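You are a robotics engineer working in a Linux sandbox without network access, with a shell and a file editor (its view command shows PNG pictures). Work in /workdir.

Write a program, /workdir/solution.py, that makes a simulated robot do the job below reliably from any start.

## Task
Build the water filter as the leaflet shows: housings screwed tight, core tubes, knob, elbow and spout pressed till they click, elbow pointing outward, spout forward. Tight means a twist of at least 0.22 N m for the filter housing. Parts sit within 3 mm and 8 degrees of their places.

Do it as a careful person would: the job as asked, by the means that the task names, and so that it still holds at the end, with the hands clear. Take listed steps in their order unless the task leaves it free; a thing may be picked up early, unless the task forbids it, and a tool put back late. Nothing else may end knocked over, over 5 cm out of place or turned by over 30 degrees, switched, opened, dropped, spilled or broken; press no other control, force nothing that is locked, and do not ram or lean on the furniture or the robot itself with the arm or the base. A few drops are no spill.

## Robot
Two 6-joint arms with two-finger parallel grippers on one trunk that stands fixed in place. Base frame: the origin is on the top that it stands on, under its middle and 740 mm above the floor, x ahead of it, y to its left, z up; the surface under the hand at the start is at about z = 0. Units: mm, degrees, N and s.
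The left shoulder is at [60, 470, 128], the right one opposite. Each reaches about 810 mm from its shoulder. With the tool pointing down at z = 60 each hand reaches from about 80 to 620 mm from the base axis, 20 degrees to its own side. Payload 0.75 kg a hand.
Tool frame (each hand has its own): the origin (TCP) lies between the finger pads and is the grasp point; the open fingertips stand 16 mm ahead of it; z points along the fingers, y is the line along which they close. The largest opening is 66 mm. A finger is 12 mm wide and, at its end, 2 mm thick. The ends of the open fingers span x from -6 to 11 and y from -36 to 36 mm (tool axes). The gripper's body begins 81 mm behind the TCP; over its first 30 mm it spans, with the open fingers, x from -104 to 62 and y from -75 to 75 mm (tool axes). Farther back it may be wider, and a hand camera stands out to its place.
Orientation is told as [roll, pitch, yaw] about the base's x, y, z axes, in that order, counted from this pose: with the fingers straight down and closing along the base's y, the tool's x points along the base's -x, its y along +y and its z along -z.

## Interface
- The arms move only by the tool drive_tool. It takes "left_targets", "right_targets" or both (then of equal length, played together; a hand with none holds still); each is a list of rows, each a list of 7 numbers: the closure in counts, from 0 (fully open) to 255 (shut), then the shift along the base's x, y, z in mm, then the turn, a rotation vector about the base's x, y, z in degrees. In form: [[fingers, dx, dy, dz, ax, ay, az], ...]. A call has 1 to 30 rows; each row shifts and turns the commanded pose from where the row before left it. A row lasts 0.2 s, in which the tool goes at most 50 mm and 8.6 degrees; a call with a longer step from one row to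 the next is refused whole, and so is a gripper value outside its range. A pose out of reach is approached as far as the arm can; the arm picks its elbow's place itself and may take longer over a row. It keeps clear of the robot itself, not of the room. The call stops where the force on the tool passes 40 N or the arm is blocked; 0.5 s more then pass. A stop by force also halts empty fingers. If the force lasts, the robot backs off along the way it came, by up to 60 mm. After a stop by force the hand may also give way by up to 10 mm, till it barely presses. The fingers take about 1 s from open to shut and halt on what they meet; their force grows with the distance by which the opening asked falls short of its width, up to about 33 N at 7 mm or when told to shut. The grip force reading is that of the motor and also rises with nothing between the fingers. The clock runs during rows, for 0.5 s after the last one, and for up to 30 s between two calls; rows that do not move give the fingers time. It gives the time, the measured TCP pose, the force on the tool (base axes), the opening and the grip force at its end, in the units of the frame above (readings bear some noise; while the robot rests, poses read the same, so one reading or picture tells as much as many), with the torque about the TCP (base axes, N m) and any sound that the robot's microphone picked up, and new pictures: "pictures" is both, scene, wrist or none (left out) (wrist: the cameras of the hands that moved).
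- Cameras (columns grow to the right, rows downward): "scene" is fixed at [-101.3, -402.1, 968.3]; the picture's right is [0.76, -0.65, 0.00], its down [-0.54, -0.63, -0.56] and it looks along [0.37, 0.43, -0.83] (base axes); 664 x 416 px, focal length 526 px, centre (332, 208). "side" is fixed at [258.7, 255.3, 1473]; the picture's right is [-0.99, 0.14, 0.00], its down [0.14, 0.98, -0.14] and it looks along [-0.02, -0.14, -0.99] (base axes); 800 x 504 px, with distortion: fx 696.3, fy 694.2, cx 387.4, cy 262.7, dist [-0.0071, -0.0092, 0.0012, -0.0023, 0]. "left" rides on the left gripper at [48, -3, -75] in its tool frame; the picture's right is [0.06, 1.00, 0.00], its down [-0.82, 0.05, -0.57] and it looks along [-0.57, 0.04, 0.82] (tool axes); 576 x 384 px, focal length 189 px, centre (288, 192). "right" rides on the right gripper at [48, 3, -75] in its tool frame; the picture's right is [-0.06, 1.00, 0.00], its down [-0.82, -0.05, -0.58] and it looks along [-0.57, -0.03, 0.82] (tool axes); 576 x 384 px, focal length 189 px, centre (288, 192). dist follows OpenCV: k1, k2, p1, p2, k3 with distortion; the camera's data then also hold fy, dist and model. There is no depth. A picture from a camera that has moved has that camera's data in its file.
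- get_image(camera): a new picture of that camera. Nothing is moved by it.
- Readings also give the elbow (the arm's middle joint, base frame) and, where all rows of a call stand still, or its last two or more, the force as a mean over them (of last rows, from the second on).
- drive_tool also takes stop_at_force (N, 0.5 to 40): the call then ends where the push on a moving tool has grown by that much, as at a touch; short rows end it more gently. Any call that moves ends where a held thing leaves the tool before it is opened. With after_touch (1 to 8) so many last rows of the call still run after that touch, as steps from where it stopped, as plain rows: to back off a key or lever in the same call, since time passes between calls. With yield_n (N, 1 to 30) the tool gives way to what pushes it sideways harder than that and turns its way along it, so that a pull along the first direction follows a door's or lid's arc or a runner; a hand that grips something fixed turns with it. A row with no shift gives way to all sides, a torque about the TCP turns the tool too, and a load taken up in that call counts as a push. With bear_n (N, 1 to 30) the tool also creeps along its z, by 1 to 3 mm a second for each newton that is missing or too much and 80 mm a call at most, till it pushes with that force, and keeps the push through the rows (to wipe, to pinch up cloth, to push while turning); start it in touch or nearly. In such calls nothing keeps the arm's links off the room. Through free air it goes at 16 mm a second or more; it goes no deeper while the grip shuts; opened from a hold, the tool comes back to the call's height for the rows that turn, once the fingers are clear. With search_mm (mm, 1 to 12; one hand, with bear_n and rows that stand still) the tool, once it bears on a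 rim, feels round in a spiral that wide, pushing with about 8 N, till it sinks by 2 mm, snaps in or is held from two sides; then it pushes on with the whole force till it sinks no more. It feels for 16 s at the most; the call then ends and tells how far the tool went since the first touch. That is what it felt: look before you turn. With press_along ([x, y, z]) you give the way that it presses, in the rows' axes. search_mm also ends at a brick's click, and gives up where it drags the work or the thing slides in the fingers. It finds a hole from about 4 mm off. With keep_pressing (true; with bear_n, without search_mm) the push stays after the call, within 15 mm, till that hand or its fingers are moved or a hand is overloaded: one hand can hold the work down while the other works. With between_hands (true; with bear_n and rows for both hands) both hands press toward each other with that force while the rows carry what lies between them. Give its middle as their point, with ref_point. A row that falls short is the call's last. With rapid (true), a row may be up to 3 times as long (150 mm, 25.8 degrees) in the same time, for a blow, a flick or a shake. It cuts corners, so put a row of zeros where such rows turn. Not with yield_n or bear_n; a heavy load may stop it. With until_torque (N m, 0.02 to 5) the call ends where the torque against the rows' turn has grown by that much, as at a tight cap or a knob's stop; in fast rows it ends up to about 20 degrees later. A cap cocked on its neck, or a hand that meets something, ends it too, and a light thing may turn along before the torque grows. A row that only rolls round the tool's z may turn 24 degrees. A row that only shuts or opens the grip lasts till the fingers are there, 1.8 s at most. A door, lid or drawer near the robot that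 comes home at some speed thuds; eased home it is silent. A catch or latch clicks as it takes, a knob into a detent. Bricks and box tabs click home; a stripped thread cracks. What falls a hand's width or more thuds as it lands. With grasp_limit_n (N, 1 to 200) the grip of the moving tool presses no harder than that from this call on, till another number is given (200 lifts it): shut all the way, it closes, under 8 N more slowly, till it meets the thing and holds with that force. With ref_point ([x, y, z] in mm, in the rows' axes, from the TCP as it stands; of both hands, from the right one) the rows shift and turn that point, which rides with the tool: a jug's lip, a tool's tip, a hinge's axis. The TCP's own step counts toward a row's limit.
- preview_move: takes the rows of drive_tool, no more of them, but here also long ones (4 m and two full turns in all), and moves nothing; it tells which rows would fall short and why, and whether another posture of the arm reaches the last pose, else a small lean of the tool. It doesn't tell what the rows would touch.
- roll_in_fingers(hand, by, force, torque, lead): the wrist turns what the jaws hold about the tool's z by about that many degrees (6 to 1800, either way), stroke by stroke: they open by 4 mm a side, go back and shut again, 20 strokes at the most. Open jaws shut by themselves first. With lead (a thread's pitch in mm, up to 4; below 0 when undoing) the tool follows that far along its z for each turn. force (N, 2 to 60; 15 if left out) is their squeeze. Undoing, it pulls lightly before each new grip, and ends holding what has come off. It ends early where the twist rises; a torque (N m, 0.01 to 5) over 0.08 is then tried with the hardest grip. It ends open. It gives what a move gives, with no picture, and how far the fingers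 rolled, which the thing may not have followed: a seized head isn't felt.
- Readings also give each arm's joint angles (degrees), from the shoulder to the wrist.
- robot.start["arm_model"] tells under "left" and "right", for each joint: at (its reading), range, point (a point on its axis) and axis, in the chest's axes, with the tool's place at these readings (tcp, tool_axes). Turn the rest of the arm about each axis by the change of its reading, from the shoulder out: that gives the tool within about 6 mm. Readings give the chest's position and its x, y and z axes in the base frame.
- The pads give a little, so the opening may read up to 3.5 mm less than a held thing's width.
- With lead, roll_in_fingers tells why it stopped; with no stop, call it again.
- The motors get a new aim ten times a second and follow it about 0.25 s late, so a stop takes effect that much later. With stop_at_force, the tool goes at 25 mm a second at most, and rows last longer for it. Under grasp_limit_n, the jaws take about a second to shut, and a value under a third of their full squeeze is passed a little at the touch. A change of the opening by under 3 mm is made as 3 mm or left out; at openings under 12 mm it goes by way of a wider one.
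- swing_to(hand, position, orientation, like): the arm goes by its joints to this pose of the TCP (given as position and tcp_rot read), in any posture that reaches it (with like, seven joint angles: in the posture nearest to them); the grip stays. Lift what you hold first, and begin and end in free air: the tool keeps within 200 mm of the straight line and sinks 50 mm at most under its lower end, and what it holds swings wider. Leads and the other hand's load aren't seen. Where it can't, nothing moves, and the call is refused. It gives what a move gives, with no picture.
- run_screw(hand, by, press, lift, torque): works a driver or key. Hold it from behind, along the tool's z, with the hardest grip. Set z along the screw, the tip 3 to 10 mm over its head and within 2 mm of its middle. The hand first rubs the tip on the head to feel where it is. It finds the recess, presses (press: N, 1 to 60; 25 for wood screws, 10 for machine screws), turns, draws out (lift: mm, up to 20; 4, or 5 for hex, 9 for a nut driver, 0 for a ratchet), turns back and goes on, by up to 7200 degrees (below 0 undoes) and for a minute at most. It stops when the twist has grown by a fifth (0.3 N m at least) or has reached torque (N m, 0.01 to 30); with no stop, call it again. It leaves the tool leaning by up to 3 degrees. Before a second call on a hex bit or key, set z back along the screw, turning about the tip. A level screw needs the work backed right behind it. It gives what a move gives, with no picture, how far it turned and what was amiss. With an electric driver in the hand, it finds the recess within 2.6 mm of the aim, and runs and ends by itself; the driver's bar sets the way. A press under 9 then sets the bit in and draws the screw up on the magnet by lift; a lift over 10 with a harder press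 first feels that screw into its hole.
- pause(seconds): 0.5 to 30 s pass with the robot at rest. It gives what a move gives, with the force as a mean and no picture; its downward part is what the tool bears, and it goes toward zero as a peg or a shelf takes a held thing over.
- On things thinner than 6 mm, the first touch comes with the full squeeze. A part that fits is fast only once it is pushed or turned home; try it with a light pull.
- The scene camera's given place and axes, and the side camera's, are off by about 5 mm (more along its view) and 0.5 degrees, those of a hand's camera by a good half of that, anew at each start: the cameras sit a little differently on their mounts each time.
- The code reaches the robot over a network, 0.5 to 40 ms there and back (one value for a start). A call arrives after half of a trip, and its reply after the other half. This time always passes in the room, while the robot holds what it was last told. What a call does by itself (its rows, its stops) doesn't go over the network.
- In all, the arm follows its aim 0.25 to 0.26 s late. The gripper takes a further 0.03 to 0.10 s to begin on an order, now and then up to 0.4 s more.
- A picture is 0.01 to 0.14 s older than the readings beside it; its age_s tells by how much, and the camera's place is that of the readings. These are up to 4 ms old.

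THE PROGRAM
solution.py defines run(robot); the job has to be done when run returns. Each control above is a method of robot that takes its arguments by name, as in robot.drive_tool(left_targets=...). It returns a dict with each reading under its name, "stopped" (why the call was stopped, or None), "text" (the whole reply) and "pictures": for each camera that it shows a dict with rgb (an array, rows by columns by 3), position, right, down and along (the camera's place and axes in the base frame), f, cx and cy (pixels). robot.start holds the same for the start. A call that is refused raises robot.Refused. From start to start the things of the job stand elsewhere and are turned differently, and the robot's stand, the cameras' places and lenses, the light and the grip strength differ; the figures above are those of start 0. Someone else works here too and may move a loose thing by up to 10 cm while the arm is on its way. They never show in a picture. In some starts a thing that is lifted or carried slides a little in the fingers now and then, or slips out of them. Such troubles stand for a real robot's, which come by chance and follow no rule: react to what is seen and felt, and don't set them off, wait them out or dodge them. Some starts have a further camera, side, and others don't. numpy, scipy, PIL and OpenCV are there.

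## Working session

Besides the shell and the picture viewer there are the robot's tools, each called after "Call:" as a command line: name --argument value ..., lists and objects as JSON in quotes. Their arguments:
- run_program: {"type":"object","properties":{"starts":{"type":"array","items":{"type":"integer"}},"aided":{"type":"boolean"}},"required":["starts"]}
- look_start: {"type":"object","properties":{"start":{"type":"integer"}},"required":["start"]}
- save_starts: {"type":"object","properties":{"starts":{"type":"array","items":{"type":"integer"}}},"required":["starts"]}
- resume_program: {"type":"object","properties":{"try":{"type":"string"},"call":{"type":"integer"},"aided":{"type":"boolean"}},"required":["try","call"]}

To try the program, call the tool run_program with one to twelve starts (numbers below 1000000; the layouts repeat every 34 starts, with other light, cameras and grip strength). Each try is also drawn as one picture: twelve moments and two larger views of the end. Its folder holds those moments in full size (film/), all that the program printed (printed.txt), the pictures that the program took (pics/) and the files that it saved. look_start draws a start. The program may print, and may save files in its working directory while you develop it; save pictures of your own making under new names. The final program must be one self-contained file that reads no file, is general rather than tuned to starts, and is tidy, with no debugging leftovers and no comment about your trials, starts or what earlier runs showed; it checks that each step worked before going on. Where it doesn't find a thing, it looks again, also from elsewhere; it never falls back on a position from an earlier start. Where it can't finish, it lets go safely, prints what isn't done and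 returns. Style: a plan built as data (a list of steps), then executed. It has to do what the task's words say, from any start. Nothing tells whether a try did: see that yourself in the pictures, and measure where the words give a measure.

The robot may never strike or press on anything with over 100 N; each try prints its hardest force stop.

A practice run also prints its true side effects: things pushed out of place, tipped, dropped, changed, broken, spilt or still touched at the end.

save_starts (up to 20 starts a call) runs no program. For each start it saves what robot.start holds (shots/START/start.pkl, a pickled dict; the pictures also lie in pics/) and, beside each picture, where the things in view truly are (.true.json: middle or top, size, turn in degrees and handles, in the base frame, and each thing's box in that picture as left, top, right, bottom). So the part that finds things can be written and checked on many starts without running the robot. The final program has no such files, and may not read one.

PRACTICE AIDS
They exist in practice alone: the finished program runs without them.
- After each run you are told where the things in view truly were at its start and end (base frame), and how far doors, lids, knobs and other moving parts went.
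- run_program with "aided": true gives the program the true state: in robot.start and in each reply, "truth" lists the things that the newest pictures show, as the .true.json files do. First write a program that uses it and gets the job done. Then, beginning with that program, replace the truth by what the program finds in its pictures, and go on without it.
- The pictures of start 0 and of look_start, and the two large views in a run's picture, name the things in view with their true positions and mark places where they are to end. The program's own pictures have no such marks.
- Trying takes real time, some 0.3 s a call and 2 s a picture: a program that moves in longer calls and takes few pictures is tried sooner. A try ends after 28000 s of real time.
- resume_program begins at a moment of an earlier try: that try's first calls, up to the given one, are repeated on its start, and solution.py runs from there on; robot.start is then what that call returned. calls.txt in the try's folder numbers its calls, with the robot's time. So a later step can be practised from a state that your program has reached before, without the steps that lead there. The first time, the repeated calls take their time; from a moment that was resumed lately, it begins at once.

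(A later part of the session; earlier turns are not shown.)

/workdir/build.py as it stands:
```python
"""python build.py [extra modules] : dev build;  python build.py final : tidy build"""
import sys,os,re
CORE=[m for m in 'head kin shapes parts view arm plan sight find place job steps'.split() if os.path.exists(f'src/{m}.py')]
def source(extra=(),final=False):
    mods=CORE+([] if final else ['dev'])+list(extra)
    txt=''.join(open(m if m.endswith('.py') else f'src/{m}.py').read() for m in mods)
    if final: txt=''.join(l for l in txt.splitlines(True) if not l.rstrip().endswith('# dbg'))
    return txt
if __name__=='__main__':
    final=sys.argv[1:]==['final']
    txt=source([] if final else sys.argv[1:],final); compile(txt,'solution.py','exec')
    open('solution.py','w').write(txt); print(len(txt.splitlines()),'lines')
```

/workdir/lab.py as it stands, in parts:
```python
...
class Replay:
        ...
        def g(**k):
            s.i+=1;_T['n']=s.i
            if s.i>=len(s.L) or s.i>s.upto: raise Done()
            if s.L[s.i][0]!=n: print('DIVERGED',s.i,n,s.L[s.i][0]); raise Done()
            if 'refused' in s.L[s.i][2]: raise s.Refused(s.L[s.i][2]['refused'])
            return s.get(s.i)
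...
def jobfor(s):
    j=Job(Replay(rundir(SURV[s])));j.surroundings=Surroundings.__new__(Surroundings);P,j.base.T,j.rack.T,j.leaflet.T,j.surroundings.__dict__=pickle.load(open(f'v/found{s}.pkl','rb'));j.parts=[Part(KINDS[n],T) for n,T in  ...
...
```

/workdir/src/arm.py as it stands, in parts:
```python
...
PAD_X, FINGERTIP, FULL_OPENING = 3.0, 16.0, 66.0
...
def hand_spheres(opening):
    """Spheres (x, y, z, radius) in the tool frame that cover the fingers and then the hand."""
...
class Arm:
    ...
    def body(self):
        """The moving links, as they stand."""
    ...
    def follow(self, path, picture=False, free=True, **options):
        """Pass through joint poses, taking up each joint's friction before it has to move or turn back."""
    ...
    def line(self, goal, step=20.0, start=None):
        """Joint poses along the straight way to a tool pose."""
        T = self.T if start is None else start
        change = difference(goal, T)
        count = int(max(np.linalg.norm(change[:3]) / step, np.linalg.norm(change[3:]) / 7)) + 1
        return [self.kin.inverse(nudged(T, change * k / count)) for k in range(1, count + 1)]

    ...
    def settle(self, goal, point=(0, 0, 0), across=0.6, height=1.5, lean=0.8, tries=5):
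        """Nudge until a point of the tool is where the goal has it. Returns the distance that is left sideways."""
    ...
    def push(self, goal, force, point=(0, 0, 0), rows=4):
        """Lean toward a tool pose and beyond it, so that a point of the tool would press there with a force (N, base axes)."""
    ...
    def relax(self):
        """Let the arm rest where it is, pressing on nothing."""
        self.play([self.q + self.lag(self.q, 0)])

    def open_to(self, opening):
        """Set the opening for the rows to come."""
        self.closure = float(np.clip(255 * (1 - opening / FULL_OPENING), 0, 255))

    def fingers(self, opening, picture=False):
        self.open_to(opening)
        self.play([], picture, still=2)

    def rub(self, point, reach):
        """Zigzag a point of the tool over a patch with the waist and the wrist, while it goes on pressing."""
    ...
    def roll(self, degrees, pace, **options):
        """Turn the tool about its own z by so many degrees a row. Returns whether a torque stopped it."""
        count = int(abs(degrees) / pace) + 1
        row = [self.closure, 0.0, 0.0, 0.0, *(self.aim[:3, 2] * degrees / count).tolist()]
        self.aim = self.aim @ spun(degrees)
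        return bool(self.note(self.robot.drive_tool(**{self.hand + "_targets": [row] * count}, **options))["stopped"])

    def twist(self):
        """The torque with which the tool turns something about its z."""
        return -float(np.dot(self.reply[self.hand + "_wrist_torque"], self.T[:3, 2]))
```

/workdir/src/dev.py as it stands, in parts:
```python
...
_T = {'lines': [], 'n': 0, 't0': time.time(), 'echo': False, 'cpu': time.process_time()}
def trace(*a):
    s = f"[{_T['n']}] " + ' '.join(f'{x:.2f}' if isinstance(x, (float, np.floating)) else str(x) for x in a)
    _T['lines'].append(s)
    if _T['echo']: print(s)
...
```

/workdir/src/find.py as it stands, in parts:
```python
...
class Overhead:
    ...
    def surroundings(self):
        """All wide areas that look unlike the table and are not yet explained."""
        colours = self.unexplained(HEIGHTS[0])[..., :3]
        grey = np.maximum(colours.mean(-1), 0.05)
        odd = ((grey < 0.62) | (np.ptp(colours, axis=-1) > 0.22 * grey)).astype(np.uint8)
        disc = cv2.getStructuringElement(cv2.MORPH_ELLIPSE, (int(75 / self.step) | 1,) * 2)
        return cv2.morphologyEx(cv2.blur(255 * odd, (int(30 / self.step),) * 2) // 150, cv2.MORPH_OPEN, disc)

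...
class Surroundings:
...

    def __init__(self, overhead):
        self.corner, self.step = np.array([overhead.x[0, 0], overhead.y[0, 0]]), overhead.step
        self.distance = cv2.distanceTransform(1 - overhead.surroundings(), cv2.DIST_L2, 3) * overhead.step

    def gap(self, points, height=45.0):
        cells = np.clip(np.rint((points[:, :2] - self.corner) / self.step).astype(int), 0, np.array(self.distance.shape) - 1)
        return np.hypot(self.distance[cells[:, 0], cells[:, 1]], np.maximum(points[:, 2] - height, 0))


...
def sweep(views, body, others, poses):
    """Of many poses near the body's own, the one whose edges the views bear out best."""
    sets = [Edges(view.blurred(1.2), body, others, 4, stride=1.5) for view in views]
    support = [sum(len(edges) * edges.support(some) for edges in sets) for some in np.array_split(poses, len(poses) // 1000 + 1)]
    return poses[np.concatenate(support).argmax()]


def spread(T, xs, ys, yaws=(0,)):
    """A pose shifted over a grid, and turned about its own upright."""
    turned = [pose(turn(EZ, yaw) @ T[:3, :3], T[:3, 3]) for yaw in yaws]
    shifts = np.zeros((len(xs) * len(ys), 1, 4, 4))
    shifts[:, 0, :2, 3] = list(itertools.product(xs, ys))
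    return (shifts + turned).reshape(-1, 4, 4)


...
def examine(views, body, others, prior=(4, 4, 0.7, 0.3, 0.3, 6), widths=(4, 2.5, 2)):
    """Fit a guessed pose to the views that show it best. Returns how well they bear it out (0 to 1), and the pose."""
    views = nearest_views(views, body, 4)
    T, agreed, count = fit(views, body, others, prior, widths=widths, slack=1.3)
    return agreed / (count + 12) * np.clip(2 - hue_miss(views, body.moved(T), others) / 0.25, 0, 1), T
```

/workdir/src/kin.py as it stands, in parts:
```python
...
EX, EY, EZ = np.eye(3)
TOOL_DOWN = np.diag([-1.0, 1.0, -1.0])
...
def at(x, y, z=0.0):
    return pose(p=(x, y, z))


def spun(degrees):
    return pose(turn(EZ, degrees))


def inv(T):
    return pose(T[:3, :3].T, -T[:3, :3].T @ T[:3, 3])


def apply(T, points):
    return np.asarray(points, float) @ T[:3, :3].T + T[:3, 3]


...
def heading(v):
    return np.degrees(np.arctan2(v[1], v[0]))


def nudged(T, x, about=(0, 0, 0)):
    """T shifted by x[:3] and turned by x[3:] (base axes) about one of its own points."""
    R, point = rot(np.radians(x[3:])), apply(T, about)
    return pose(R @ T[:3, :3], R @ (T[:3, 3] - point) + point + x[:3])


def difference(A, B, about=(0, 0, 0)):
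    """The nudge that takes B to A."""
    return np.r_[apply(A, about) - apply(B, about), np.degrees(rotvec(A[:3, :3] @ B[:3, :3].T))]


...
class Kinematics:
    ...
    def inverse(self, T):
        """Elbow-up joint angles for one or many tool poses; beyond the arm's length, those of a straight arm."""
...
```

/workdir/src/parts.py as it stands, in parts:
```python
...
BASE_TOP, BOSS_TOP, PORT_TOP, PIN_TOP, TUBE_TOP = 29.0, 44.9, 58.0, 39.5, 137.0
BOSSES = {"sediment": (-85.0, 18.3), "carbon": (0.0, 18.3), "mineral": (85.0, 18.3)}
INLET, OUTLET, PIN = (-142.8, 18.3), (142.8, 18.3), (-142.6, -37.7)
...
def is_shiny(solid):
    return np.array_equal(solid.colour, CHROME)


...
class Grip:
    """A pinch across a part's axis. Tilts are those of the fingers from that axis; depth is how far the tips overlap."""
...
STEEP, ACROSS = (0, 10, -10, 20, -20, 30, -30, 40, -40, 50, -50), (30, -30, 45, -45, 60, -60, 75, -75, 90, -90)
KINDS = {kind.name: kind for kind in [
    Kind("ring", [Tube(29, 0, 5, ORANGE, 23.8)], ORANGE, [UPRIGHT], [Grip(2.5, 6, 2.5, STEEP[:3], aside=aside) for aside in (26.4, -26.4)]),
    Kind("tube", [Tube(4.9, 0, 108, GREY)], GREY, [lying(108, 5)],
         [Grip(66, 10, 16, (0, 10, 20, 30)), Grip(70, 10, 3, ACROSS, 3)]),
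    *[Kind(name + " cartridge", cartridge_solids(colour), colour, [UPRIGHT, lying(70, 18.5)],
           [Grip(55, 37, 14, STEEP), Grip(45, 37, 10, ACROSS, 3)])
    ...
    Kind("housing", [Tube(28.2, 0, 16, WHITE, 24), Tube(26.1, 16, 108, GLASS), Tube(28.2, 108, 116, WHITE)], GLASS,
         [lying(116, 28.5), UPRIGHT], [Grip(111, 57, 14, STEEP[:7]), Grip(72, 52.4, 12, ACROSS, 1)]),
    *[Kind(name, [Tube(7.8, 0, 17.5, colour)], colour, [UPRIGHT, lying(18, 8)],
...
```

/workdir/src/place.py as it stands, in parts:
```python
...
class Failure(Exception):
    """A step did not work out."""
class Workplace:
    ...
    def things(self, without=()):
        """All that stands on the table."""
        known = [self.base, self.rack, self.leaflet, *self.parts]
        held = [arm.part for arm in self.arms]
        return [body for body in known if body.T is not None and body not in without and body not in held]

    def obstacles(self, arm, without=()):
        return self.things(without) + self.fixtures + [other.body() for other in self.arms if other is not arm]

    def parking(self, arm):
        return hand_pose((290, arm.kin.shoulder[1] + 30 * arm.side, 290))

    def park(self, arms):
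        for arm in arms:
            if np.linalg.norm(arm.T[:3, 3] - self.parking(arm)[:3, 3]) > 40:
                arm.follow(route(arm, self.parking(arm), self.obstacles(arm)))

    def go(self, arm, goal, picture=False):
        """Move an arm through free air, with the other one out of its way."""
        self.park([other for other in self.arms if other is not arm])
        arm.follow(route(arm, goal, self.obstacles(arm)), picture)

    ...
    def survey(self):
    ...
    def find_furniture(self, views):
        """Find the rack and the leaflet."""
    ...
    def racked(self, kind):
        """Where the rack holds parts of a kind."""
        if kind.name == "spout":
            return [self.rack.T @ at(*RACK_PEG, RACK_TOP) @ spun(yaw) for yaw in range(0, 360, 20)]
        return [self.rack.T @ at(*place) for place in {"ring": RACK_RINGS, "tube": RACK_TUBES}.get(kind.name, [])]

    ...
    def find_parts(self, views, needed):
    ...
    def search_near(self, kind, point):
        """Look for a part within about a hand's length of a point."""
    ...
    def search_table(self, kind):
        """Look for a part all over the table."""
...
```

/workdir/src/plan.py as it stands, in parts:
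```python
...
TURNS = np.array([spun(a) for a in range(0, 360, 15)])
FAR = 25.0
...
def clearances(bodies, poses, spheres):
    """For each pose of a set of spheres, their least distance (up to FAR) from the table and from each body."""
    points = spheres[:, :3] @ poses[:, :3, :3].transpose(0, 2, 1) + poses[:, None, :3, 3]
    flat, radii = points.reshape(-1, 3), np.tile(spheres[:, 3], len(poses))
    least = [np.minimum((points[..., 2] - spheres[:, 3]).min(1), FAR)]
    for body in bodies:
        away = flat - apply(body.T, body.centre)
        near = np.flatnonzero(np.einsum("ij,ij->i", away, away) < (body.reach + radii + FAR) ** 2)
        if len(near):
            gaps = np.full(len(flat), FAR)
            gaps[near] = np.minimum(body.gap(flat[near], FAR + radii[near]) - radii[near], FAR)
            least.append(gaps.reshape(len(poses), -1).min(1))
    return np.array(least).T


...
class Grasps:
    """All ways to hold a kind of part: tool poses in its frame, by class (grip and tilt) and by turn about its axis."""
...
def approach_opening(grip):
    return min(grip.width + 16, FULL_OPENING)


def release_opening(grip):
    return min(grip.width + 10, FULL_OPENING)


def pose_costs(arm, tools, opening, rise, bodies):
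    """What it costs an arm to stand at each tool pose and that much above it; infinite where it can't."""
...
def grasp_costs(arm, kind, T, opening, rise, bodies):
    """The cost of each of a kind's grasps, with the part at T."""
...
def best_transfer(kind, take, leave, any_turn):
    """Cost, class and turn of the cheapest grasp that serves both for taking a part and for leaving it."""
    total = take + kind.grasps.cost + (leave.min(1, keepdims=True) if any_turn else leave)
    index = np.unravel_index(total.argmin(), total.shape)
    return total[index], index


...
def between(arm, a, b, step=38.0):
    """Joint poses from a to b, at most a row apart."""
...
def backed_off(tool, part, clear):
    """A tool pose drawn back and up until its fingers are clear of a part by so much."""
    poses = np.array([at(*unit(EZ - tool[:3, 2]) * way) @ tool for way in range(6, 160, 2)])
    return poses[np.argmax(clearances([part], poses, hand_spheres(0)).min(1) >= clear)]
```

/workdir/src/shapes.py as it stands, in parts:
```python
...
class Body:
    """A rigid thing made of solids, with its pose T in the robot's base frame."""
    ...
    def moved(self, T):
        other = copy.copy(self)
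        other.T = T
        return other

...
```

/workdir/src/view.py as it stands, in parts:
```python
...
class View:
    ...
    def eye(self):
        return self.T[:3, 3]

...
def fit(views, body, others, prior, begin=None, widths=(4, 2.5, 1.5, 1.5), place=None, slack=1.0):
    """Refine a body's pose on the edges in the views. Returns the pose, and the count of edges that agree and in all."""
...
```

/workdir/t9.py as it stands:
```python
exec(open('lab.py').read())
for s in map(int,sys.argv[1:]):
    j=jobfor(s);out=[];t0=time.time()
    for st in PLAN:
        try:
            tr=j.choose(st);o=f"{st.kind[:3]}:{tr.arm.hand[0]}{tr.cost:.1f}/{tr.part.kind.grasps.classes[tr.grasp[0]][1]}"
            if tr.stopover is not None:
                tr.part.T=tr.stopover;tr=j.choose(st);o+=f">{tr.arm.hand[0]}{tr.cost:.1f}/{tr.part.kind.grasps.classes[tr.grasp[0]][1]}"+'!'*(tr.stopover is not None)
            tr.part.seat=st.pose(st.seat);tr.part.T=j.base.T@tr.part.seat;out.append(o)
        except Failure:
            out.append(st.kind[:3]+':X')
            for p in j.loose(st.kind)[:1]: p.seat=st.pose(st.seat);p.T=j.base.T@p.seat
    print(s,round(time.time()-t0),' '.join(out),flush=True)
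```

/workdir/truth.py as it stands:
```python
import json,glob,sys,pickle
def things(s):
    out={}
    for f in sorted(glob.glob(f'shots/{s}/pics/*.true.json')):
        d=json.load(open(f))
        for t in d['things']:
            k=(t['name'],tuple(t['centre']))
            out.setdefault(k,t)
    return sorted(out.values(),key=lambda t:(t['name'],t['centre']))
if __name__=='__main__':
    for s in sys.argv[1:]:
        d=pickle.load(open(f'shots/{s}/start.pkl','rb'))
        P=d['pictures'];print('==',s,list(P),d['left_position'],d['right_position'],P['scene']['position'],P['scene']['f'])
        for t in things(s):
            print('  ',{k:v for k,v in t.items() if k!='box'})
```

```bash
cd /workdir && cp src/job.py old/job_v1.py && python - <<'E'
import re
def sub(f,a,b,n=1):
    s=open(f).read(); assert a in s,(f,a); open(f,'w').write(s.replace(a,b) if n==0 else s.replace(a,b,n))
sub('src/find.py','''    def __init__(self, overhead):
        self.corner, self.step = np.array([overhead.x[0, 0], overhead.y[0, 0]]), overhead.step
        self.distance = cv2.distanceTransform(1 - overhead.surroundings(), cv2.DIST_L2, 3) * overhead.step

    def gap(self, points, height=45.0):
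        cells = np.clip(np.rint((points[:, :2] - self.corner) / self.step).astype(int), 0, np.array(self.distance.shape) - 1)
        return np.hypot(self.distance[cells[:, 0], cells[:, 1]], np.maximum(points[:, 2] - height, 0))
''','''    T, centre, reach, height = np.eye(4), np.zeros(3), 2000.0, 45.0

    def __init__(self, overhead):
        self.corner, self.step = np.array([overhead.x[0, 0], overhead.y[0, 0]]), overhead.step
        self.distance = cv2.distanceTransform(1 - overhead.surroundings(), cv2.DIST_L2, 3) * overhead.step

    def gap(self, points, within=None):
        cells = np.clip(np.rint((points[:, :2] - self.corner) / self.step).astype(int), 0, np.array(self.distance.shape) - 1)
        return np.hypot(self.distance[cells[:, 0], cells[:, 1]], np.maximum(points[:, 2] - self.height, 0))
''')
sub('src/plan.py','''            least.append(gaps.reshape(len(poses), -1).min(1))
''','''            least.append(np.maximum(gaps.reshape(len(poses), -1).min(1), -np.inf if isinstance(body, Body) else 1.0))
''')
sub('src/plan.py','''their least distance (up to FAR) from the table and from each body."""''','''their least distance (up to FAR) from the table and from each body.
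    What is only vaguely known never counts as touched."""''')
sub('src/place.py','''    def obstacles(self, arm, without=()):
        return self.things(without) + self.fixtures + [other.body() for other in self.arms if other is not arm]
''','''    def standing(self, without=()):
        """All that a hand has to keep clear of, but for the other arm."""
        return self.things(without) + self.fixtures + [self.surroundings] * (self.surroundings is not None)

    def obstacles(self, arm):
        return self.standing() + [other.body() for other in self.arms if other is not arm]
''')
sub('src/parts.py','Grip(72, 52.4, 12, ACROSS, 1)','Grip(72, 56, 12, ACROSS, 1)')
E
cat > src/job.py <<'E'


# ---------------------------------------------------------------- handling the parts

TAKE_RISE = 45.0


@dataclass
class Step:
    """One part to fit. Heights are those of its lower end: where it meets its place, how far it goes freely, where it ends."""
    what: str
    kind: str
    place: tuple
    rim: float
    free: float
    seat: float
    fasten: str = "lay"
    pointing: float = 0.0
    over: float = 0.0

    @property
    def top(self):
        """The height above which the part is carried to its place."""
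        return max(self.rim, self.over)

    def pose(self, height):
        return at(*self.place, height) @ spun(self.pointing)


@dataclass
class Transfer:
    """A way to take a part, and where to stand it up first if it can't go straight to its place."""
    cost: float
    arm: Arm = None
    part: Part = None
    grasp: tuple = None
    stopover: np.ndarray = None


class Handler(Workplace):
    """Takes parts up, follows them in the fingers and puts them down."""

    def __init__(self, robot):
        super().__init__(robot)
        self.last_seen = []
        for kind in KINDS.values():
            kind.grasps = Grasps(kind)

    def loose(self, name):
        return [part for part in self.parts if part.name == name and part.seat is None]

    def lose(self, part, point):
        """Note that a part has to be looked for, beginning near a point."""
        self.parts.remove(part)
        self.last_seen.append((part.kind, np.array(point)))

    def look_for(self, kind):
        """Find the parts that went astray, and a loose part of a kind if none is known."""
        while self.last_seen:
            self.search_near(*self.last_seen.pop())
        if not self.loose(kind.name) and not self.search_table(kind):
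            raise Failure(f"no {kind.name} is to be seen")

    def free_spots(self, part, count):
        """Some places with room to stand a part up, from near where it lies."""
        points = np.array([(x, y, 8.0) for x in range(150, 481, 15) for y in range(-285, 481, 15)])
        room = np.min([body.gap(points, 90) for body in self.standing([part])], axis=0) - part.solids[0].radius
        middle = (2 * apply(part.T, part.centre) + self.base.T[:3, 3]) / 3
        worth = np.where(room > 18, np.minimum(room, 60) - 0.15 * np.linalg.norm(points - middle, axis=1), -np.inf)
        spots = []
        while len(spots) < count and np.isfinite(worth.max()):
            spots.append(at(*points[worth.argmax(), :2]))
            worth[np.linalg.norm(points - points[worth.argmax()], axis=1) < 55] = -np.inf
        return spots

    def by_stopover(self, part, take, leave):
        """Ways to stand a part up on the table, from where it can be taken anew."""
        kind, others, options = part.kind, self.standing([part]), []
        for spot in self.free_spots(part, 10):
            there = {arm: grasp_costs(arm, kind, at(0, 0, 1) @ spot, approach_opening, TAKE_RISE, others) for arm in self.arms}
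            for arm in self.arms:
                cost, (row, column) = best_transfer(kind, take[arm], there[arm], True)
                for turns in () if np.isinf(cost) else (0,) if kind.round else np.argsort(there[arm][row])[:6] - column:
                    onward = min(best_transfer(kind, np.roll(there[other], -turns, 1), leave[other], kind.round)[0] for other in self.arms)
                    extra = 0 if kind.round else there[arm][row, (column + turns) % len(TURNS)] - there[arm][row].min()
                    options.append(Transfer(cost + extra + onward + 1, arm, part, (row, column), spot @ TURNS[turns]))
        return options

    def choose(self, step):
        """The easiest way to get a part of the step's kind to its place."""
        kind, options = KINDS[step.kind], [Transfer(np.inf)]
        target, rise = self.base.T @ step.pose(step.free + 1), step.top - step.free + 12
        leave = {arm: grasp_costs(arm, kind, target, release_opening, rise, self.standing()) for arm in self.arms}
        takes = {part: {arm: grasp_costs(arm, kind, part.T, approach_opening, TAKE_RISE, self.standing([part]))
                        for arm in self.arms} for part in self.loose(step.kind)}
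        for part, take in takes.items():
            for arm in self.arms:
                cost, grasp = best_transfer(kind, take[arm], leave[arm], kind.round)
                options.append(Transfer(cost + 10 * (part.T[2, 2] < 0.9), arm, part, grasp))
        if min(option.cost for option in options) > 5 and kind.solids[0].radius > 6:
            for part, take in takes.items():
                options += self.by_stopover(part, take, leave)
        best = min(options, key=lambda option: option.cost)
        if not np.isfinite(best.cost):
            raise Failure(f"there is no way to bring the {step.kind} to its place")
        trace("choose", step.what, best.arm.hand, best.cost, kind.grasps.classes[best.grasp[0]][1], int(best.grasp[1]), best.part.T[:3, 3], None if best.stopover is None else best.stopover[:2, 3])  # dbg
        return best

    def confirm(self, view, part, reach, least=0.45):
        """Refine a loose part's pose in a close view; false if it is not there."""
        kind, others, upright = part.kind, self.things([part]), part.T[2, 2] > 0.9
        if any(np.linalg.norm(part.T[:3, 3] - T[:3, 3]) < 6 for T in self.racked(kind)) and kind.name != "ring":
            reach = min(reach, 4)
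        shifts = np.linspace(-reach, reach, 2 * int(reach / 1.3) + 1)
        yaws = (0,) if kind.round and upright else (-8, -4, 0, 4, 8)
        guesses = [part.T, sweep([view], part, others, spread(part.T, shifts, shifts, yaws))]
        if upright and not kind.round and reach > 3:
            guesses += [guesses[1] @ spun(yaw) for yaw in range(20, 360, 20)]
        tried = [examine([view], part.moved(guess), others, (3, 3, 0.7, 0.3, 0.3, 6), (4, 2.5, 1.5, 1.5)) for guess in guesses]
        score, T = max(tried, key=lambda option: option[0])
        trace("confirm", part.name, score, difference(T, part.T, part.centre), np.sort([s for s, _ in tried])[::-1][:6])  # dbg
        if score < least * (0.75 if is_shiny(kind.solids[0]) else 1):
            return False
        part.T = T
        return True

    def holds(self, arm):
        return -4 < arm.width - arm.grip.width < 2

    def take(self, transfer):
        """Pick a part up; false if a close look shows that it has to be taken in another way."""
        arm, part, kind = transfer.arm, transfer.part, transfer.part.kind
        grip, tool = kind.grasps.classes[transfer.grasp[0]][0], kind.grasps.tools[transfer.grasp]
        planned = part.T @ tool
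        arm.open_to(approach_opening(grip))
        self.go(arm, backed_off(planned, part, 26), picture=True)
        if not self.confirm(self.view(arm.hand, arm.reply), part, 14):
            self.lose(part, apply(part.T, part.centre))
            return False
        change = difference(part.T @ tool, planned)
        if np.linalg.norm(change[:3]) > 6 or np.linalg.norm(change[3:]) > 10:
            return False
        above = backed_off(part.T @ tool, part, 5)
        arm.follow(arm.line(above) + arm.line(part.T @ tool, 10, above), picture=True)
        self.confirm(self.view(arm.hand, arm.reply), part, 3)
        arm.settle(part.T @ tool, across=1.3, height=1.2, lean=1.5, tries=3)
        arm.fingers(0)
        trace("gripped", arm.width, arm.reply[arm.hand + "_gripper_force"], difference(part.T @ tool, arm.T))  # dbg
        arm.part, arm.grip, arm.carried = part, grip, inv(arm.T) @ part.T
        arm.pinch = apply(tool, (PAD_X, 0, FINGERTIP - grip.depth))
        if not self.holds(arm):
            self.let_go(arm)
            raise Failure(f"the fingers missed the {part.name}")
        axis = arm.carried[:3, 2]
        arm.carried = nudged(arm.carried, np.r_[0, -apply(arm.carried, arm.pinch)[1], 0, np.degrees(np.cross(axis, axis * (1, 0, 1)))], arm.pinch)
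        arm.follow(arm.line(at(0, 0, 35) @ arm.T, 10), picture=True, free=False)
        self.see_held(arm, self.view(arm.hand, arm.reply))
        return True

    def see_held(self, arm, view):
        """Measure how a part sits in the fingers, where it may have slid or swung."""
        part, pivot, others = arm.part, arm.pinch, self.things()
        if not self.holds(arm):
            raise Failure(f"the {part.name} has slipped from the fingers")
        spin = 0.5 if part.kind.round and not arm.grip.aside else 4.0

        def fitted(carried, prior):
            return fit([view], part.moved(arm.T @ carried), others, prior, widths=(5, 3, 2, 1.5, 1.5),
                       place=lambda x: arm.T @ nudged(carried, x, pivot))

        firm = fitted(arm.carried, np.array([1.5, 0.7, 0.8, 2.0 if arm.grip.aside else 0.4, 0.6, spin]))
        slides = [arm.T @ nudged(arm.carried, np.array([x, 0, z, 0, swing, 0]), pivot)
                  for x in np.arange(-7.5, 8, 1.5) for z in np.arange(-9, 10, 1.5) for swing in range(-24, 25, 3)]
        guess = inv(arm.T) @ sweep([view], part.moved(firm[0]), others, np.array(slides))
        slid = fitted(guess, np.array([2.5, 0.7, 2.5, 3.0 if arm.grip.aside else 0.7, 4.0, spin]))
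        T, agreed, count = slid if slid[1] > 1.15 * firm[1] + 6 else firm
        trace("held", part.name, arm.width, "SLID" * (T is slid[0]), int(firm[1]), firm[2], difference(inv(arm.T) @ firm[0], arm.carried, pivot), int(slid[1]), slid[2], difference(inv(arm.T) @ slid[0], arm.carried, pivot))  # dbg
        arm.carried = inv(arm.T) @ T

    def best_turn(self, arm, target, rise):
        """The turn about its own axis with which a held part is most easily left at a pose."""
        turns = TURNS if arm.part.kind.round else TURNS[:1]
        costs = pose_costs(arm, target @ turns @ inv(arm.carried), release_opening(arm.grip), rise, self.standing())
        if not np.isfinite(costs.min()):
            raise Failure(f"the {arm.part.name} sits badly in the fingers")
        return turns[costs.argmin()]

    def stand_up(self, arm, spot):
        """Stand the held part on the table."""
        part, spot = arm.part, spot @ self.best_turn(arm, at(0, 0, 3) @ spot, TAKE_RISE)
        self.go(arm, at(0, 0, 20) @ spot @ inv(arm.carried), picture=True)
        self.see_held(arm, self.view(arm.hand, arm.reply))
        arm.follow(arm.line(at(0, 0, -4) @ spot @ inv(arm.carried), 4), free=False)
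        trace("stood", difference(arm.T @ arm.carried, spot))  # dbg
        self.let_go(arm)
        part.T = at(*part.T[:2, 3]) @ spun(heading(part.T[:3, 0]))
        if not self.confirm(self.view(arm.hand, arm.reply), part, 8, 0.35):
            self.lose(part, part.T[:3, 3])

    def set_down(self, arm):
        """Put the held part on some free spot."""
        part, options = arm.part, [(np.inf, 0, None)]
        for spot in self.free_spots(part.moved(arm.T @ arm.carried), 6):
            tools = at(0, 0, 3) @ spot @ TURNS @ inv(arm.carried)
            costs = pose_costs(arm, tools, release_opening(arm.grip), TAKE_RISE, self.standing())
            options.append((costs.min(), len(options), spot @ TURNS[costs.argmin()]))
        if min(options)[2] is None:
            raise Failure(f"there is no room to put the {part.name} down")
        self.stand_up(arm, min(options)[2])

    def let_go(self, arm):
        """Open the fingers and draw them off, with a picture of what they leave."""
        arm.relax()
        part, part.T = arm.part, arm.T @ arm.carried
        arm.fingers(release_opening(arm.grip))
        arm.part = None
        arm.follow(arm.line(backed_off(arm.T, part, 22), 12), picture=True)

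    def fetch(self, step):
        """Get a part into a hand that can bring it to its place."""
        for _ in range(8):
            self.look_for(KINDS[step.kind])
            transfer = self.choose(step)
            if self.take(transfer):
                if transfer.stopover is None:
                    return transfer.arm
                self.stand_up(transfer.arm, transfer.stopover)
        raise Failure(f"the {step.kind} could not be taken")


# ---------------------------------------------------------------- fitting the parts

PRESS_FORCES = (7, 12, 17, 22, 27)
SCREW_GRIP, STROKE, TIGHT, TIGHTEN_TO = 149.0, 240.0, 0.22, 0.36


class Job(Handler):
    """Fits the parts to the base, and checks each."""

    def see_base(self, arm, view):
        """The base's pose as an arm's camera shows it from where that arm is."""
        held = [arm.part.moved(arm.T @ arm.carried)] if arm.part else []
        others, guess = self.things([self.base]) + held, self.base
        for wide in (False, True):
            if wide:
                shifts = np.arange(-20, 21, 2.0)
                guess = guess.moved(sweep([view], guess, others, spread(guess.T, shifts, shifts, np.arange(-8, 8.1, 1.0))))
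            T, agreed, count = fit([view], guess, others, (4, 4, 2, 0.5, 0.5, 1.5), widths=(7, 4, 2.5, 1.5, 1.5))
            trace("base", int(agreed), count, difference(T, self.base.T))  # dbg
            if agreed > 0.55 * count:
                break
        else:
            return self.base.T
        self.base.T = at(*T[:2, 3]) @ spun(heading(T[:3, 0]))
        for part in self.parts:
            if part.seat is not None:
                part.T = self.base.T @ part.seat
        return T

    def bring(self, arm, step):
        """Carry the held part to just above its place. Returns the tool pose that would have its lower end at height 0."""
        turning = self.best_turn(arm, self.base.T @ step.pose(step.free + 2), step.top - step.free + 12)
        self.go(arm, self.base.T @ step.pose(step.top + 12) @ turning @ inv(arm.carried), picture=True)
        view = self.view(arm.hand, arm.reply)
        self.see_held(arm, view)
        seen = self.see_base(arm, view)
        return at(*apply(seen, (*step.place, step.rim)) - step.rim * EZ) @ spun(heading(seen[:3, 0]) + step.pointing) @ turning @ inv(arm.carried)

    def enter(self, arm, step, level):
        """Lower the held part onto or into its place, feeling for it if need be. Returns the tool pose for height 0 anew."""
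        tip = arm.carried[:3, 3]

        def off():
            return difference(arm.T, level, tip)

        for height in sorted({step.top, step.rim}, reverse=True):
            arm.follow(arm.line(at(0, 0, height + 3.5) @ level, 10), free=height == step.top)
            arm.settle(at(0, 0, height + 3) @ level, tip, across=0.7 if height == step.rim else 1.5, tries=3)
        arm.heard = ""
        arm.follow(arm.line(at(0, 0, step.rim - 6) @ level, 3), free=False)
        trace("enter", off(), arm.reply[arm.hand + "_contact_force"])  # dbg
        inside = max(step.rim - 3, (step.rim + step.free) / 2) if step.rim - step.free > 3.5 else np.inf
        for reach in (2.5, 4.0):
            if off()[2] > inside:
                arm.rub(tip, reach)
                trace("rubbed", reach, off(), arm.reply[arm.hand + "_contact_force"])  # dbg
        if off()[2] > inside:
            raise Failure(f"the {step.kind} did not go into its place")
        level = at(*off()[:2]) @ level
        if step.free < step.rim - 6:
            arm.follow(arm.line(at(0, 0, step.free - 1.5) @ level, 8), free=False)
            trace("lowered", off(), arm.reply[arm.hand + "_contact_force"])  # dbg
        return level

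    def press(self, arm, goal, point):
        """Press down ever harder until there is a click, or until the tool sinks past its goal."""
        for force in PRESS_FORCES:
            if "snap" in arm.heard or difference(arm.T, goal, point)[2] < -4:
                break
            try:
                arm.push(goal, -force * EZ, point)
            except Interrupted:
                break
            trace("pressed", force, difference(arm.T, goal, point), arm.reply[arm.hand + "_contact_force"], arm.heard)  # dbg
        return "snap" in arm.heard

    def see_fitted(self, arm, step, part):
        """How well the hand's last picture shows a part in its place, and how far off that place it is."""
        view = self.view(arm.hand, arm.reply)
        base, others = self.see_base(arm, view), self.things([part])
        tried = [examine([view], part.moved(base @ step.pose(height)), others, (1.5, 1.5, 3, 2, 2, 5), (5, 3, 2, 1.5))
                 for height in np.linspace(step.seat, step.free, int((step.free - step.seat) / 6) + 2)]
        score, T = max(tried, key=lambda option: option[0])
        trace("FITTED", step.what, score, difference(inv(base) @ T, step.pose(step.seat)), np.array([s for s, _ in tried]))  # dbg
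        return score, difference(inv(base) @ T, step.pose(step.seat))

    def screw(self, step, part):
        """Turn a housing down its thread, stroke by stroke, until it is tight."""
        tools, options = self.base.T @ step.pose(SCREW_GRIP) @ TURNS @ pose(TOOL_DOWN), []
        for arm in self.arms:
            costs, rolls = pose_costs(arm, tools, FULL_OPENING, 30, self.standing([part])), arm.kin.inverse(tools)[:, 5]
            options.append((np.minimum(costs, 50)[np.abs(rolls) < STROKE / 2].mean(), np.abs(rolls + STROKE / 2).argmin(), arm))
        _, first, arm = min(options, key=lambda option: option[0])
        trace("screw", arm.hand, [round(o[0], 2) for o in options], arm.kin.inverse(tools[first]))  # dbg
        arm.open_to(FULL_OPENING)
        self.go(arm, at(0, 0, 36) @ tools[first], picture=True)
        seen = self.see_base(arm, self.view(arm.hand, arm.reply))
        goal = pose(tools[first][:3, :3], apply(seen, (*step.place, SCREW_GRIP)))
        for stroke in range(10):
            arm.follow(arm.line(goal, 10))
            arm.settle(goal, across=0.8, tries=3)
            arm.fingers(0)
            arm.push(arm.T, -5 * EZ, rows=2)
            trace("stroke", stroke, arm.width, difference(arm.T, goal), arm.reply[arm.hand + "_contact_force"], arm.twist())  # dbg
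            turned = 0.0
            while turned < STROKE - 1 and arm.twist() < 0.6:
                by = 24 if arm.twist() < 0.2 else 6
                arm.roll(by, 8 if by > 6 else 2)
                turned += by
                trace("roll", turned, difference(arm.T, goal)[:5], arm.q[5], arm.reply[arm.hand + "_contact_force"], arm.twist(), arm.width)  # dbg
            tight = arm.twist() > 0.6
            arm.relax()
            arm.fingers(FULL_OPENING, picture=True)
            self.see_fitted(arm, step, part)
            if tight:
                break
            q = arm.q
            arm.follow(between(arm, q, arm.kin.inverse(goal)))
        arm.follow(arm.line(at(0, 0, 45) @ arm.T, 12), picture=True)
        return arm

    def install(self, arm, step):
        """Put the held part in its place, fasten it and check it."""
        part = arm.part
        level = self.enter(arm, step, self.bring(arm, step))
        if step.fasten == "click" and not self.press(arm, at(0, 0, step.seat) @ level, arm.carried[:3, 3]):
            raise Failure(f"the {step.kind} did not click")
        self.let_go(arm)
        part.seat = step.pose(step.seat)
        self.see_fitted(arm, step, part)
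        if step.fasten == "screw":
            self.see_fitted(self.screw(step, part), step, part)

    def recover(self, step):
        """After a trouble, note what the hands have lost and raise them clear."""
        for arm in self.arms:
            if np.linalg.norm(arm.T[:3, 3] - self.parking(arm)[:3, 3]) < 40:
                continue
            arm.relax()
            if arm.part and not self.holds(arm):
                self.lose(arm.part, arm.T[:3, 3])
                arm.part = None
            lowest = apply(arm.T, arm.carried[:3, 3] if arm.part else FINGERTIP * EZ)
            near = np.linalg.norm(lowest[:2] - apply(self.base.T, (*step.place, 0))[:2]) < 40
            rise = max(step.top + 12 - lowest[2], 10) if near else 30
            arm.follow(arm.line(at(0, 0, rise) @ arm.T, 10), free=False)

    def perform(self, step):
        """Do one step, with fresh tries after a trouble."""
        troubles = 0
        while True:
            try:
                holder = next((arm for arm in self.arms if arm.part), None)
                if holder and troubles % 3 == 2:
                    self.set_down(holder)
                    holder = None
                return self.install(holder or self.fetch(step), step)
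            except (Failure, Interrupted, self.robot.Refused) as trouble:
                troubles += 1
                trace("TROUBLE", step.what, trouble); print("TROUBLE", _T["n"], step.what, str(trouble)[:90])  # dbg
                self.recover(step)
                if troubles == 4:
                    raise Failure(str(trouble))
E
cat > src/steps.py <<'E'


# ---------------------------------------------------------------- the plan

CARTRIDGES = {"sediment": "white cartridge", "carbon": "black cartridge", "mineral": "green cartridge"}

PLAN = [
    *[Step(f"{name} seal ring", "ring", boss, BOSS_TOP, 43, BASE_TOP) for name, boss in BOSSES.items()],
    *[Step(f"{name} core tube", "tube", boss, BOSS_TOP, 31, BASE_TOP, "click") for name, boss in BOSSES.items()],
    *[Step(f"{name} cartridge", CARTRIDGES[name], boss, TUBE_TOP, BOSS_TOP, BOSS_TOP) for name, boss in BOSSES.items()],
    *[Step(f"{name} top disc", "disc", boss, TUBE_TOP, 115, 115) for name, boss in BOSSES.items()],
    *[Step(f"{name} housing", "housing", boss, BOSS_TOP, 40.7, 34, "screw", over=TUBE_TOP) for name, boss in BOSSES.items()],
    Step("inlet strainer", "strainer", INLET, PORT_TOP, 51, BASE_TOP),
    Step("check valve", "valve", OUTLET, PORT_TOP, 51, BASE_TOP),
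    Step("knob", "knob", PIN, PIN_TOP, 36.5, BASE_TOP, "click"),
    Step("elbow", "elbow", INLET, PORT_TOP, 52.5, 50.5, "click", pointing=180.0),
    Step("spout", "spout", OUTLET, PORT_TOP, 52.5, 50.5, "click", pointing=-90.0),
]


def run(robot):
    job = Job(robot)
    views = job.survey()
    job.find_furniture(views)
    job.find_parts(views, [step.kind for step in PLAN])
    for step in PLAN:
        try:
            job.perform(step)
        except Failure as trouble:
            print("not done:", step.what, trouble)
            for arm in job.arms:
                if arm.part:
                    job.set_down(arm)
    job.park(job.arms)
E
(python t9.py 0 6 10 13 18 > v/t9a.txt 2>&1 &) ; python t9.py 23 27 30 2 9; sleep 20; cat v/t9a.txt
```

```text
23 11 rin:X rin:X rin:X tub:l0.0/0 tub:l0.0/0 tub:l0.0/0 whi:r0.0/0 bla:r0.2/0 gre:r0.7/20 dis:r0.2/0 dis:l0.2/0 dis:r0.7/10 hou:r6.2/-60>r0.0/0 hou:r6.7/-60>r0.2/10 hou:r7.1/-60>l0.2/10 str:r1.4/10 val:r2.4/0>l1.4/10 kno:r0.2/10 elb:l1.3/0>r0.3/10 spo:l10.7/-60>l0.6/0
27 7 rin:X rin:X rin:X tub:l0.0/0 tub:l0.0/0 tub:l0.7/20 whi:r4.2/40 bla:l0.7/20 gre:r0.4/-10 dis:l0.2/0 dis:l0.4/10 dis:l1.8/20 hou:r1.3/10>l0.2/10 hou:r7.5/-60>l0.7/20 hou:r9.3/60>r0.3/10 str:l1.5/10 val:r1.4/10 kno:r3.3/-40 elb:l2.4/20 spo:l12.0/-60>r0.7/10
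30 10 rin:X rin:X rin:X tub:l0.2/10 tub:l0.0/0 tub:l0.0/0 whi:r0.0/0 bla:r0.2/10 gre:l0.2/10 dis:r0.2/0 dis:l0.2/0 dis:l0.2/0 hou:r0.0/0 hou:r7.0/-60>r0.7/20 hou:r9.3/-60>l0.7/20 str:l2.6/10>r1.4/10 val:r4.5/0>l3.5/30 kno:r0.2/10 elb:l3.6/10>r0.5/10 spo:l9.0/-60>l0.7/0
2 9 rin:X rin:X rin:X tub:l0.0/0 tub:l0.0/0 tub:l0.7/20 whi:l1.1/20 bla:r0.2/10 gre:r0.0/0 dis:l0.2/0 dis:l0.4/0 dis:l1.3/20 hou:r6.8/45>l0.2/10 hou:r7.0/-60>r0.7/20 hou:r7.9/-60>r0.0/0 str:r3.2/0>l2.1/20 val:r1.4/10 kno:l0.8/20 elb:l0.7/10 spo:l12.2/-60>r1.1/10
9 8 rin:X rin:X rin:X tub:l0.0/0 tub:l0.0/0 tub:l0.1/0 whi:l2.0/30 bla:l0.0/0 gre:r0.0/0 dis:l0.2/0 dis:l0.2/0 dis:l0.4/10 hou:r7.8/-60>l0.0/0 hou:r14.6/75>r0.8/20 hou:r27.1/90 str:l1.5/10 val:r2.1/20 kno:r3.2/-40 elb:l0.4/10 spo:l10.9/-60>r0.7/0
0 11 rin:X rin:X rin:X tub:l0.0/0 tub:l0.0/0 tub:l0.7/20 whi:r2.1/30 bla:r0.2/10 gre:r0.0/0 dis:l0.2/0 dis:r0.4/10 dis:r0.7/10 hou:r7.3/45>l0.0/0 hou:r6.9/-60>r0.7/20 hou:r16.7/-75 str:r3.1/0>l2.1/20 val:r1.4/10 kno:r2.1/-30 elb:l0.3/10 spo:l11.3/-45>r0.6/0
6 8 rin:X rin:X rin:X tub:l0.0/0 tub:l0.0/0 tub:l0.2/10 whi:r0.0/0 bla:r0.0/0 gre:r0.0/0 dis:l0.2/0 dis:l0.4/0 dis:l0.5/10 hou:r6.5/-60>r0.0/0 hou:r6.7/-60>r0.0/0 hou:r27.7/90 str:r1.6/10 val:r1.7/10 kno:r0.2/10 elb:l0.5/10 spo:X
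10 8 rin:X rin:X rin:X tub:l0.0/0 tub:l0.0/0 tub:l0.0/0 whi:l1.7/30 bla:l0.0/0 gre:l0.0/0 dis:l0.2/0 dis:l0.4/10 dis:r0.4/10 hou:r7.1/-60>l0.2/10 hou:r9.4/-60>l0.2/10 hou:r13.5/75>l0.2/10 str:l1.4/10 val:l2.6/10 kno:r1.2/0>l0.2/10 elb:l0.6/10 spo:l0.8/-10
13 8 rin:X rin:X rin:X tub:l0.0/0 tub:l0.0/0 tub:l0.7/20 whi:r0.6/20 bla:r0.0/0 gre:r0.0/0 dis:l0.2/0 dis:l0.2/0 dis:r0.4/-10 hou:r1.6/20 hou:r7.3/-60>r0.2/10 hou:X str:r3.7/0>l2.6/20 val:l2.8/10>r1.5/10 kno:l0.2/10 elb:l0.2/10 spo:l16.1/75>r0.7/-10
18 7 rin:X rin:X rin:X tub:l0.0/0 tub:l0.0/0 tub:l0.2/10 whi:l0.0/0 bla:r1.1/20 gre:r0.2/10 dis:l0.2/0 dis:l0.2/0 dis:r1.0/20 hou:r6.8/45>l0.0/0 hou:r7.3/-60>l0.7/20 hou:r7.0/-60>r0.5/10 str:l1.5/10 val:r1.5/10 kno:r3.9/-40 elb:l0.5/10 spo:X
```

```bash
cd /workdir && cat > t11.py <<'E'
exec(open('lab.py').read())
j=jobfor(0);k=KINDS['ring'];print(k.grasps.cost[:,:3])
st=PLAN[0];p=j.loose('ring')[0]
for arm in j.arms:
    print(arm.hand,grasp_costs(arm,k,p.T,approach_opening,45,j.standing([p])).min(1),grasp_costs(arm,k,j.base.T@st.pose(st.free+1),release_opening,14,j.standing()).min(1))
itself = Body('r', k.solids, at(0, 0, 1000))
print(clearances([itself], itself.T @ k.grasps.tools[0][:1], hand_spheres(8)))
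for s in (0,6,9,13,10):
    j=jobfor(s);print(s,[(p.name,apply(p.T,p.centre).round().tolist(),round(heading(p.T[:3,2]))) for p in j.parts if p.name in('housing','spout')])
E
python t11.py
```

```text
[[0. 0. 0.]
 [0. 0. 0.]
 [0. 0. 0.]
 [0. 0. 0.]
 [0. 0. 0.]
 [0. 0. 0.]]
left [0.79 0.86 0.84 1.39 1.46 1.39] [inf inf inf inf inf inf]
right [inf inf inf inf inf inf] [inf inf inf inf inf inf]
[[25.    0.91]]
0 [('housing', [515.0, -274.0, 27.0], -112), ('housing', [71.0, -153.0, 29.0], -92), ('housing', [379.0, -305.0, 28.0], -24), ('spout', [436.0, 288.0, 14.0], 39)]
6 [('housing', [178.0, -258.0, 28.0], -157), ('housing', [496.0, -254.0, 30.0], 12), ('housing', [333.0, -351.0, 29.0], 177), ('spout', [572.0, 349.0, 6.0], -83)]
9 [('housing', [104.0, -315.0, 28.0], -168), ('housing', [437.0, -211.0, 28.0], 47), ('housing', [249.0, -296.0, 28.0], -116), ('spout', [500.0, 401.0, 8.0], -159)]
13 [('housing', [251.0, -342.0, 30.0], -154), ('housing', [510.0, -248.0, 29.0], 9), ('housing', [390.0, -223.0, 61.0], 126), ('spout', [414.0, 192.0, 8.0], 117)]
10 [('housing', [475.0, -160.0, 28.0], 87), ('housing', [110.0, -182.0, 29.0], -153), ('housing', [361.0, -229.0, 28.0], -135), ('spout', [485.0, 344.0, 95.0], 178)]
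```

```bash
cd /workdir && python - <<'E'
def sub(f,a,b,n=1):
    s=open(f).read(); assert a in s,(f,a); open(f,'w').write(s.replace(a,b) if n==0 else s.replace(a,b,n))
sub('src/parts.py','[Grip(2.5, 6, 2.5, STEEP[:3], aside=aside)','[Grip(3.5, 6, 2.5, STEEP[:3], aside=aside)')
sub('src/parts.py','Grip(72, 56, 12, ACROSS, 1)]','*[Grip(height, 56, 12, ACROSS, 1) for height in (72, 92)]]')
sub('src/steps.py','boss, BOSS_TOP, 43, BASE_TOP)','boss, BOSS_TOP, 44.5, BASE_TOP)')
E
cat > t11.py <<'E'
exec(open('lab.py').read())
for s,name,st in ((0,'housing',14),(6,'housing',14),(9,'housing',14),(13,'housing',14),(6,'spout',19)):
    j=jobfor(s);k=KINDS[name]
    print(s,j.choose(PLAN[0]).cost,j.leaflet.T[:3,3]);print([ (g.height,t) for g,t in k.grasps.classes if t>=45 or t<=-45][:0])
    for p in j.loose(name):
        print('  ',apply(p.T,p.centre).round(),round(heading(p.T[:3,2])))
        take={arm:grasp_costs(arm,k,p.T,approach_opening,45,j.standing([p])) for arm in j.arms}
        for arm in j.arms:
            c=(take[arm]+k.grasps.cost).min(1);print('     ',arm.hand,[(g.height,t,round(float(x),1)) for (g,t),x in zip(k.grasps.classes,c) if np.isfinite(x)])
        S=PLAN[st];leave={arm: grasp_costs(arm,k,j.base.T@S.pose(S.free+1),release_opening,S.top-S.free+12,j.standing()) for arm in j.arms}
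        o=min(j.by_stopover(p,take,leave)+[Transfer(np.inf)],key=lambda o:o.cost);print('      stop',round(o.cost,1),o.grasp and (k.grasps.classes[o.grasp[0]][0].height,k.grasps.classes[o.grasp[0]][1]))
E
python t11.py
```

```text
0 2.139607867995051 [532.69   7.82   0.87]
[]
   [ 515. -274.   27.] -112
      left []
      right [(72, 60, 2.7), (72, -60, 2.3), (72, 75, 1.5), (72, -75, 1.3), (72, 90, 1.4), (72, -90, 1.0), (92, -60, 3.2), (92, 75, 1.8), (92, -75, 1.3), (92, 90, 1.4), (92, -90, 1.0)]
      stop 6.6 (72, -60)
   [  71. -153.   29.] -92
      left []
      right [(72, -75, 1.2), (72, -90, 1.0), (92, -75, 1.2), (92, -90, 1.0)]
      stop inf None
   [ 379. -305.   28.] -24
      left []
      right [(72, 45, 3.2), (72, -45, 5.0), (72, 60, 1.9), (72, -60, 2.4), (72, 75, 1.3), (72, -75, 1.6), (72, 90, 1.1), (72, -90, 1.3), (92, 45, 3.9), (92, -45, 5.0), (92, 60, 1.8), (92, -60, 2.4), (92, 75, 1.2), (92, -75, 1.6), (92, 90, 1.0), (92, -90, 1.4)]
      stop 6.4 (92, -60)
6 2.3108032943637222 [541.33  17.95  -2.19]
[]
   [ 178. -258.   28.] -157
      left []
      right [(72, -30, 8.6), (72, 45, 3.8), (72, -45, 5.1), (72, 60, 2.4), (72, -60, 2.6), (72, 75, 1.5), (72, -75, 1.4), (72, 90, 1.4), (72, -90, 1.0), (92, -30, 8.3), (92, 45, 3.7), (92, -45, 5.0), (92, 60, 2.3), (92, -60, 2.6), (92, 75, 1.5), (92, -75, 1.4), (92, 90, 1.4), (92, -90, 1.0)]
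      stop 6.8 (92, -60)
   [ 496. -254.   30.] 12
      left []
      right [(72, 90, 1.6), (92, 75, 2.3)]
      stop 14.1 (92, 75)
   [ 333. -351.   29.] 177
      left []
      right [(72, 45, 4.6), (72, -45, 5.8), (72, 60, 2.7), (72, -60, 2.7), (72, 75, 1.6), (72, -75, 1.3), (72, 90, 1.5), (72, -90, 1.0), (92, -30, 9.5), (92, 45, 4.9), (92, -45, 5.7), (92, 60, 2.5), (92, -60, 2.6), (92, 75, 1.6), (92, -75, 1.3), (92, 90, 1.5), (92, -90, 1.0)]
      stop 7.0 (92, -60)
9 2.141729476911298 [489.59  81.43  -3.26]
[]
   [ 104. -315.   28.] -168
      left []
      right [(72, 75, 2.2), (72, -75, 1.9), (72, 90, 1.3), (72, -90, 1.1), (92, 45, 4.4), (92, 90, 1.7), (92, -90, 1.5)]
      stop 8.4 (92, 45)
   [ 437. -211.   28.] 47
      left []
      right [(72, 90, 1.0), (92, 90, 1.5)]
      stop 18.7 (92, 90)
   [ 249. -296.   28.] -116
      left []
      right [(72, -45, 8.8), (72, 60, 2.9), (72, -60, 2.9), (72, 75, 1.6), (72, -75, 1.3), (72, 90, 1.5), (72, -90, 1.0), (92, -45, 8.0), (92, 60, 4.2), (92, -60, 3.4), (92, 75, 1.7), (92, -75, 1.3), (92, 90, 1.5), (92, -90, 1.0)]
      stop 7.0 (72, -60)
13 2.076542318805533 [538.41  16.63   1.39]
[]
   [ 251. -342.   30.] -154
      left []
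      right [(72, -60, 3.2), (72, -75, 1.2), (72, -90, 1.0), (92, -60, 3.5), (92, -75, 1.3), (92, -90, 1.0)]
      stop 7.2 (72, -60)
   [ 510. -248.   29.] 9
      left []
      right [(72, -90, 1.6), (92, -90, 1.6)]
      stop inf None
   [ 390. -223.   61.] 126
      left [(72, 60, 8.0), (72, -60, 5.9), (72, 75, 14.4), (92, 60, 8.4), (92, 75, 12.8)]
      right [(111, 0, 0.0), (111, 10, 0.1), (111, -10, 0.1), (111, 20, 0.3), (111, -20, 0.3), (111, 30, 0.8), (111, -30, 0.7), (72, 30, 2.0), (72, -30, 1.7), (72, 45, 4.1), (72, -45, 2.8), (72, 60, 7.4), (72, -60, 4.4), (72, 75, 11.8), (92, 30, 1.9), (92, -30, 1.7), (92, 45, 4.1), (92, -45, 2.7), (92, 60, 7.1), (92, -60, 4.3), (92, 75, 11.7), (92, 90, 17.4)]
      stop 1.0 (111, 0)
6 2.3108032943637222 [541.33  17.95  -2.19]
[]
   [572. 349.   6.] -83
      left [(45, -60, 3.9), (45, -75, 2.7), (45, 90, 2.2), (45, -90, 2.3)]
      right []
      stop inf None
```

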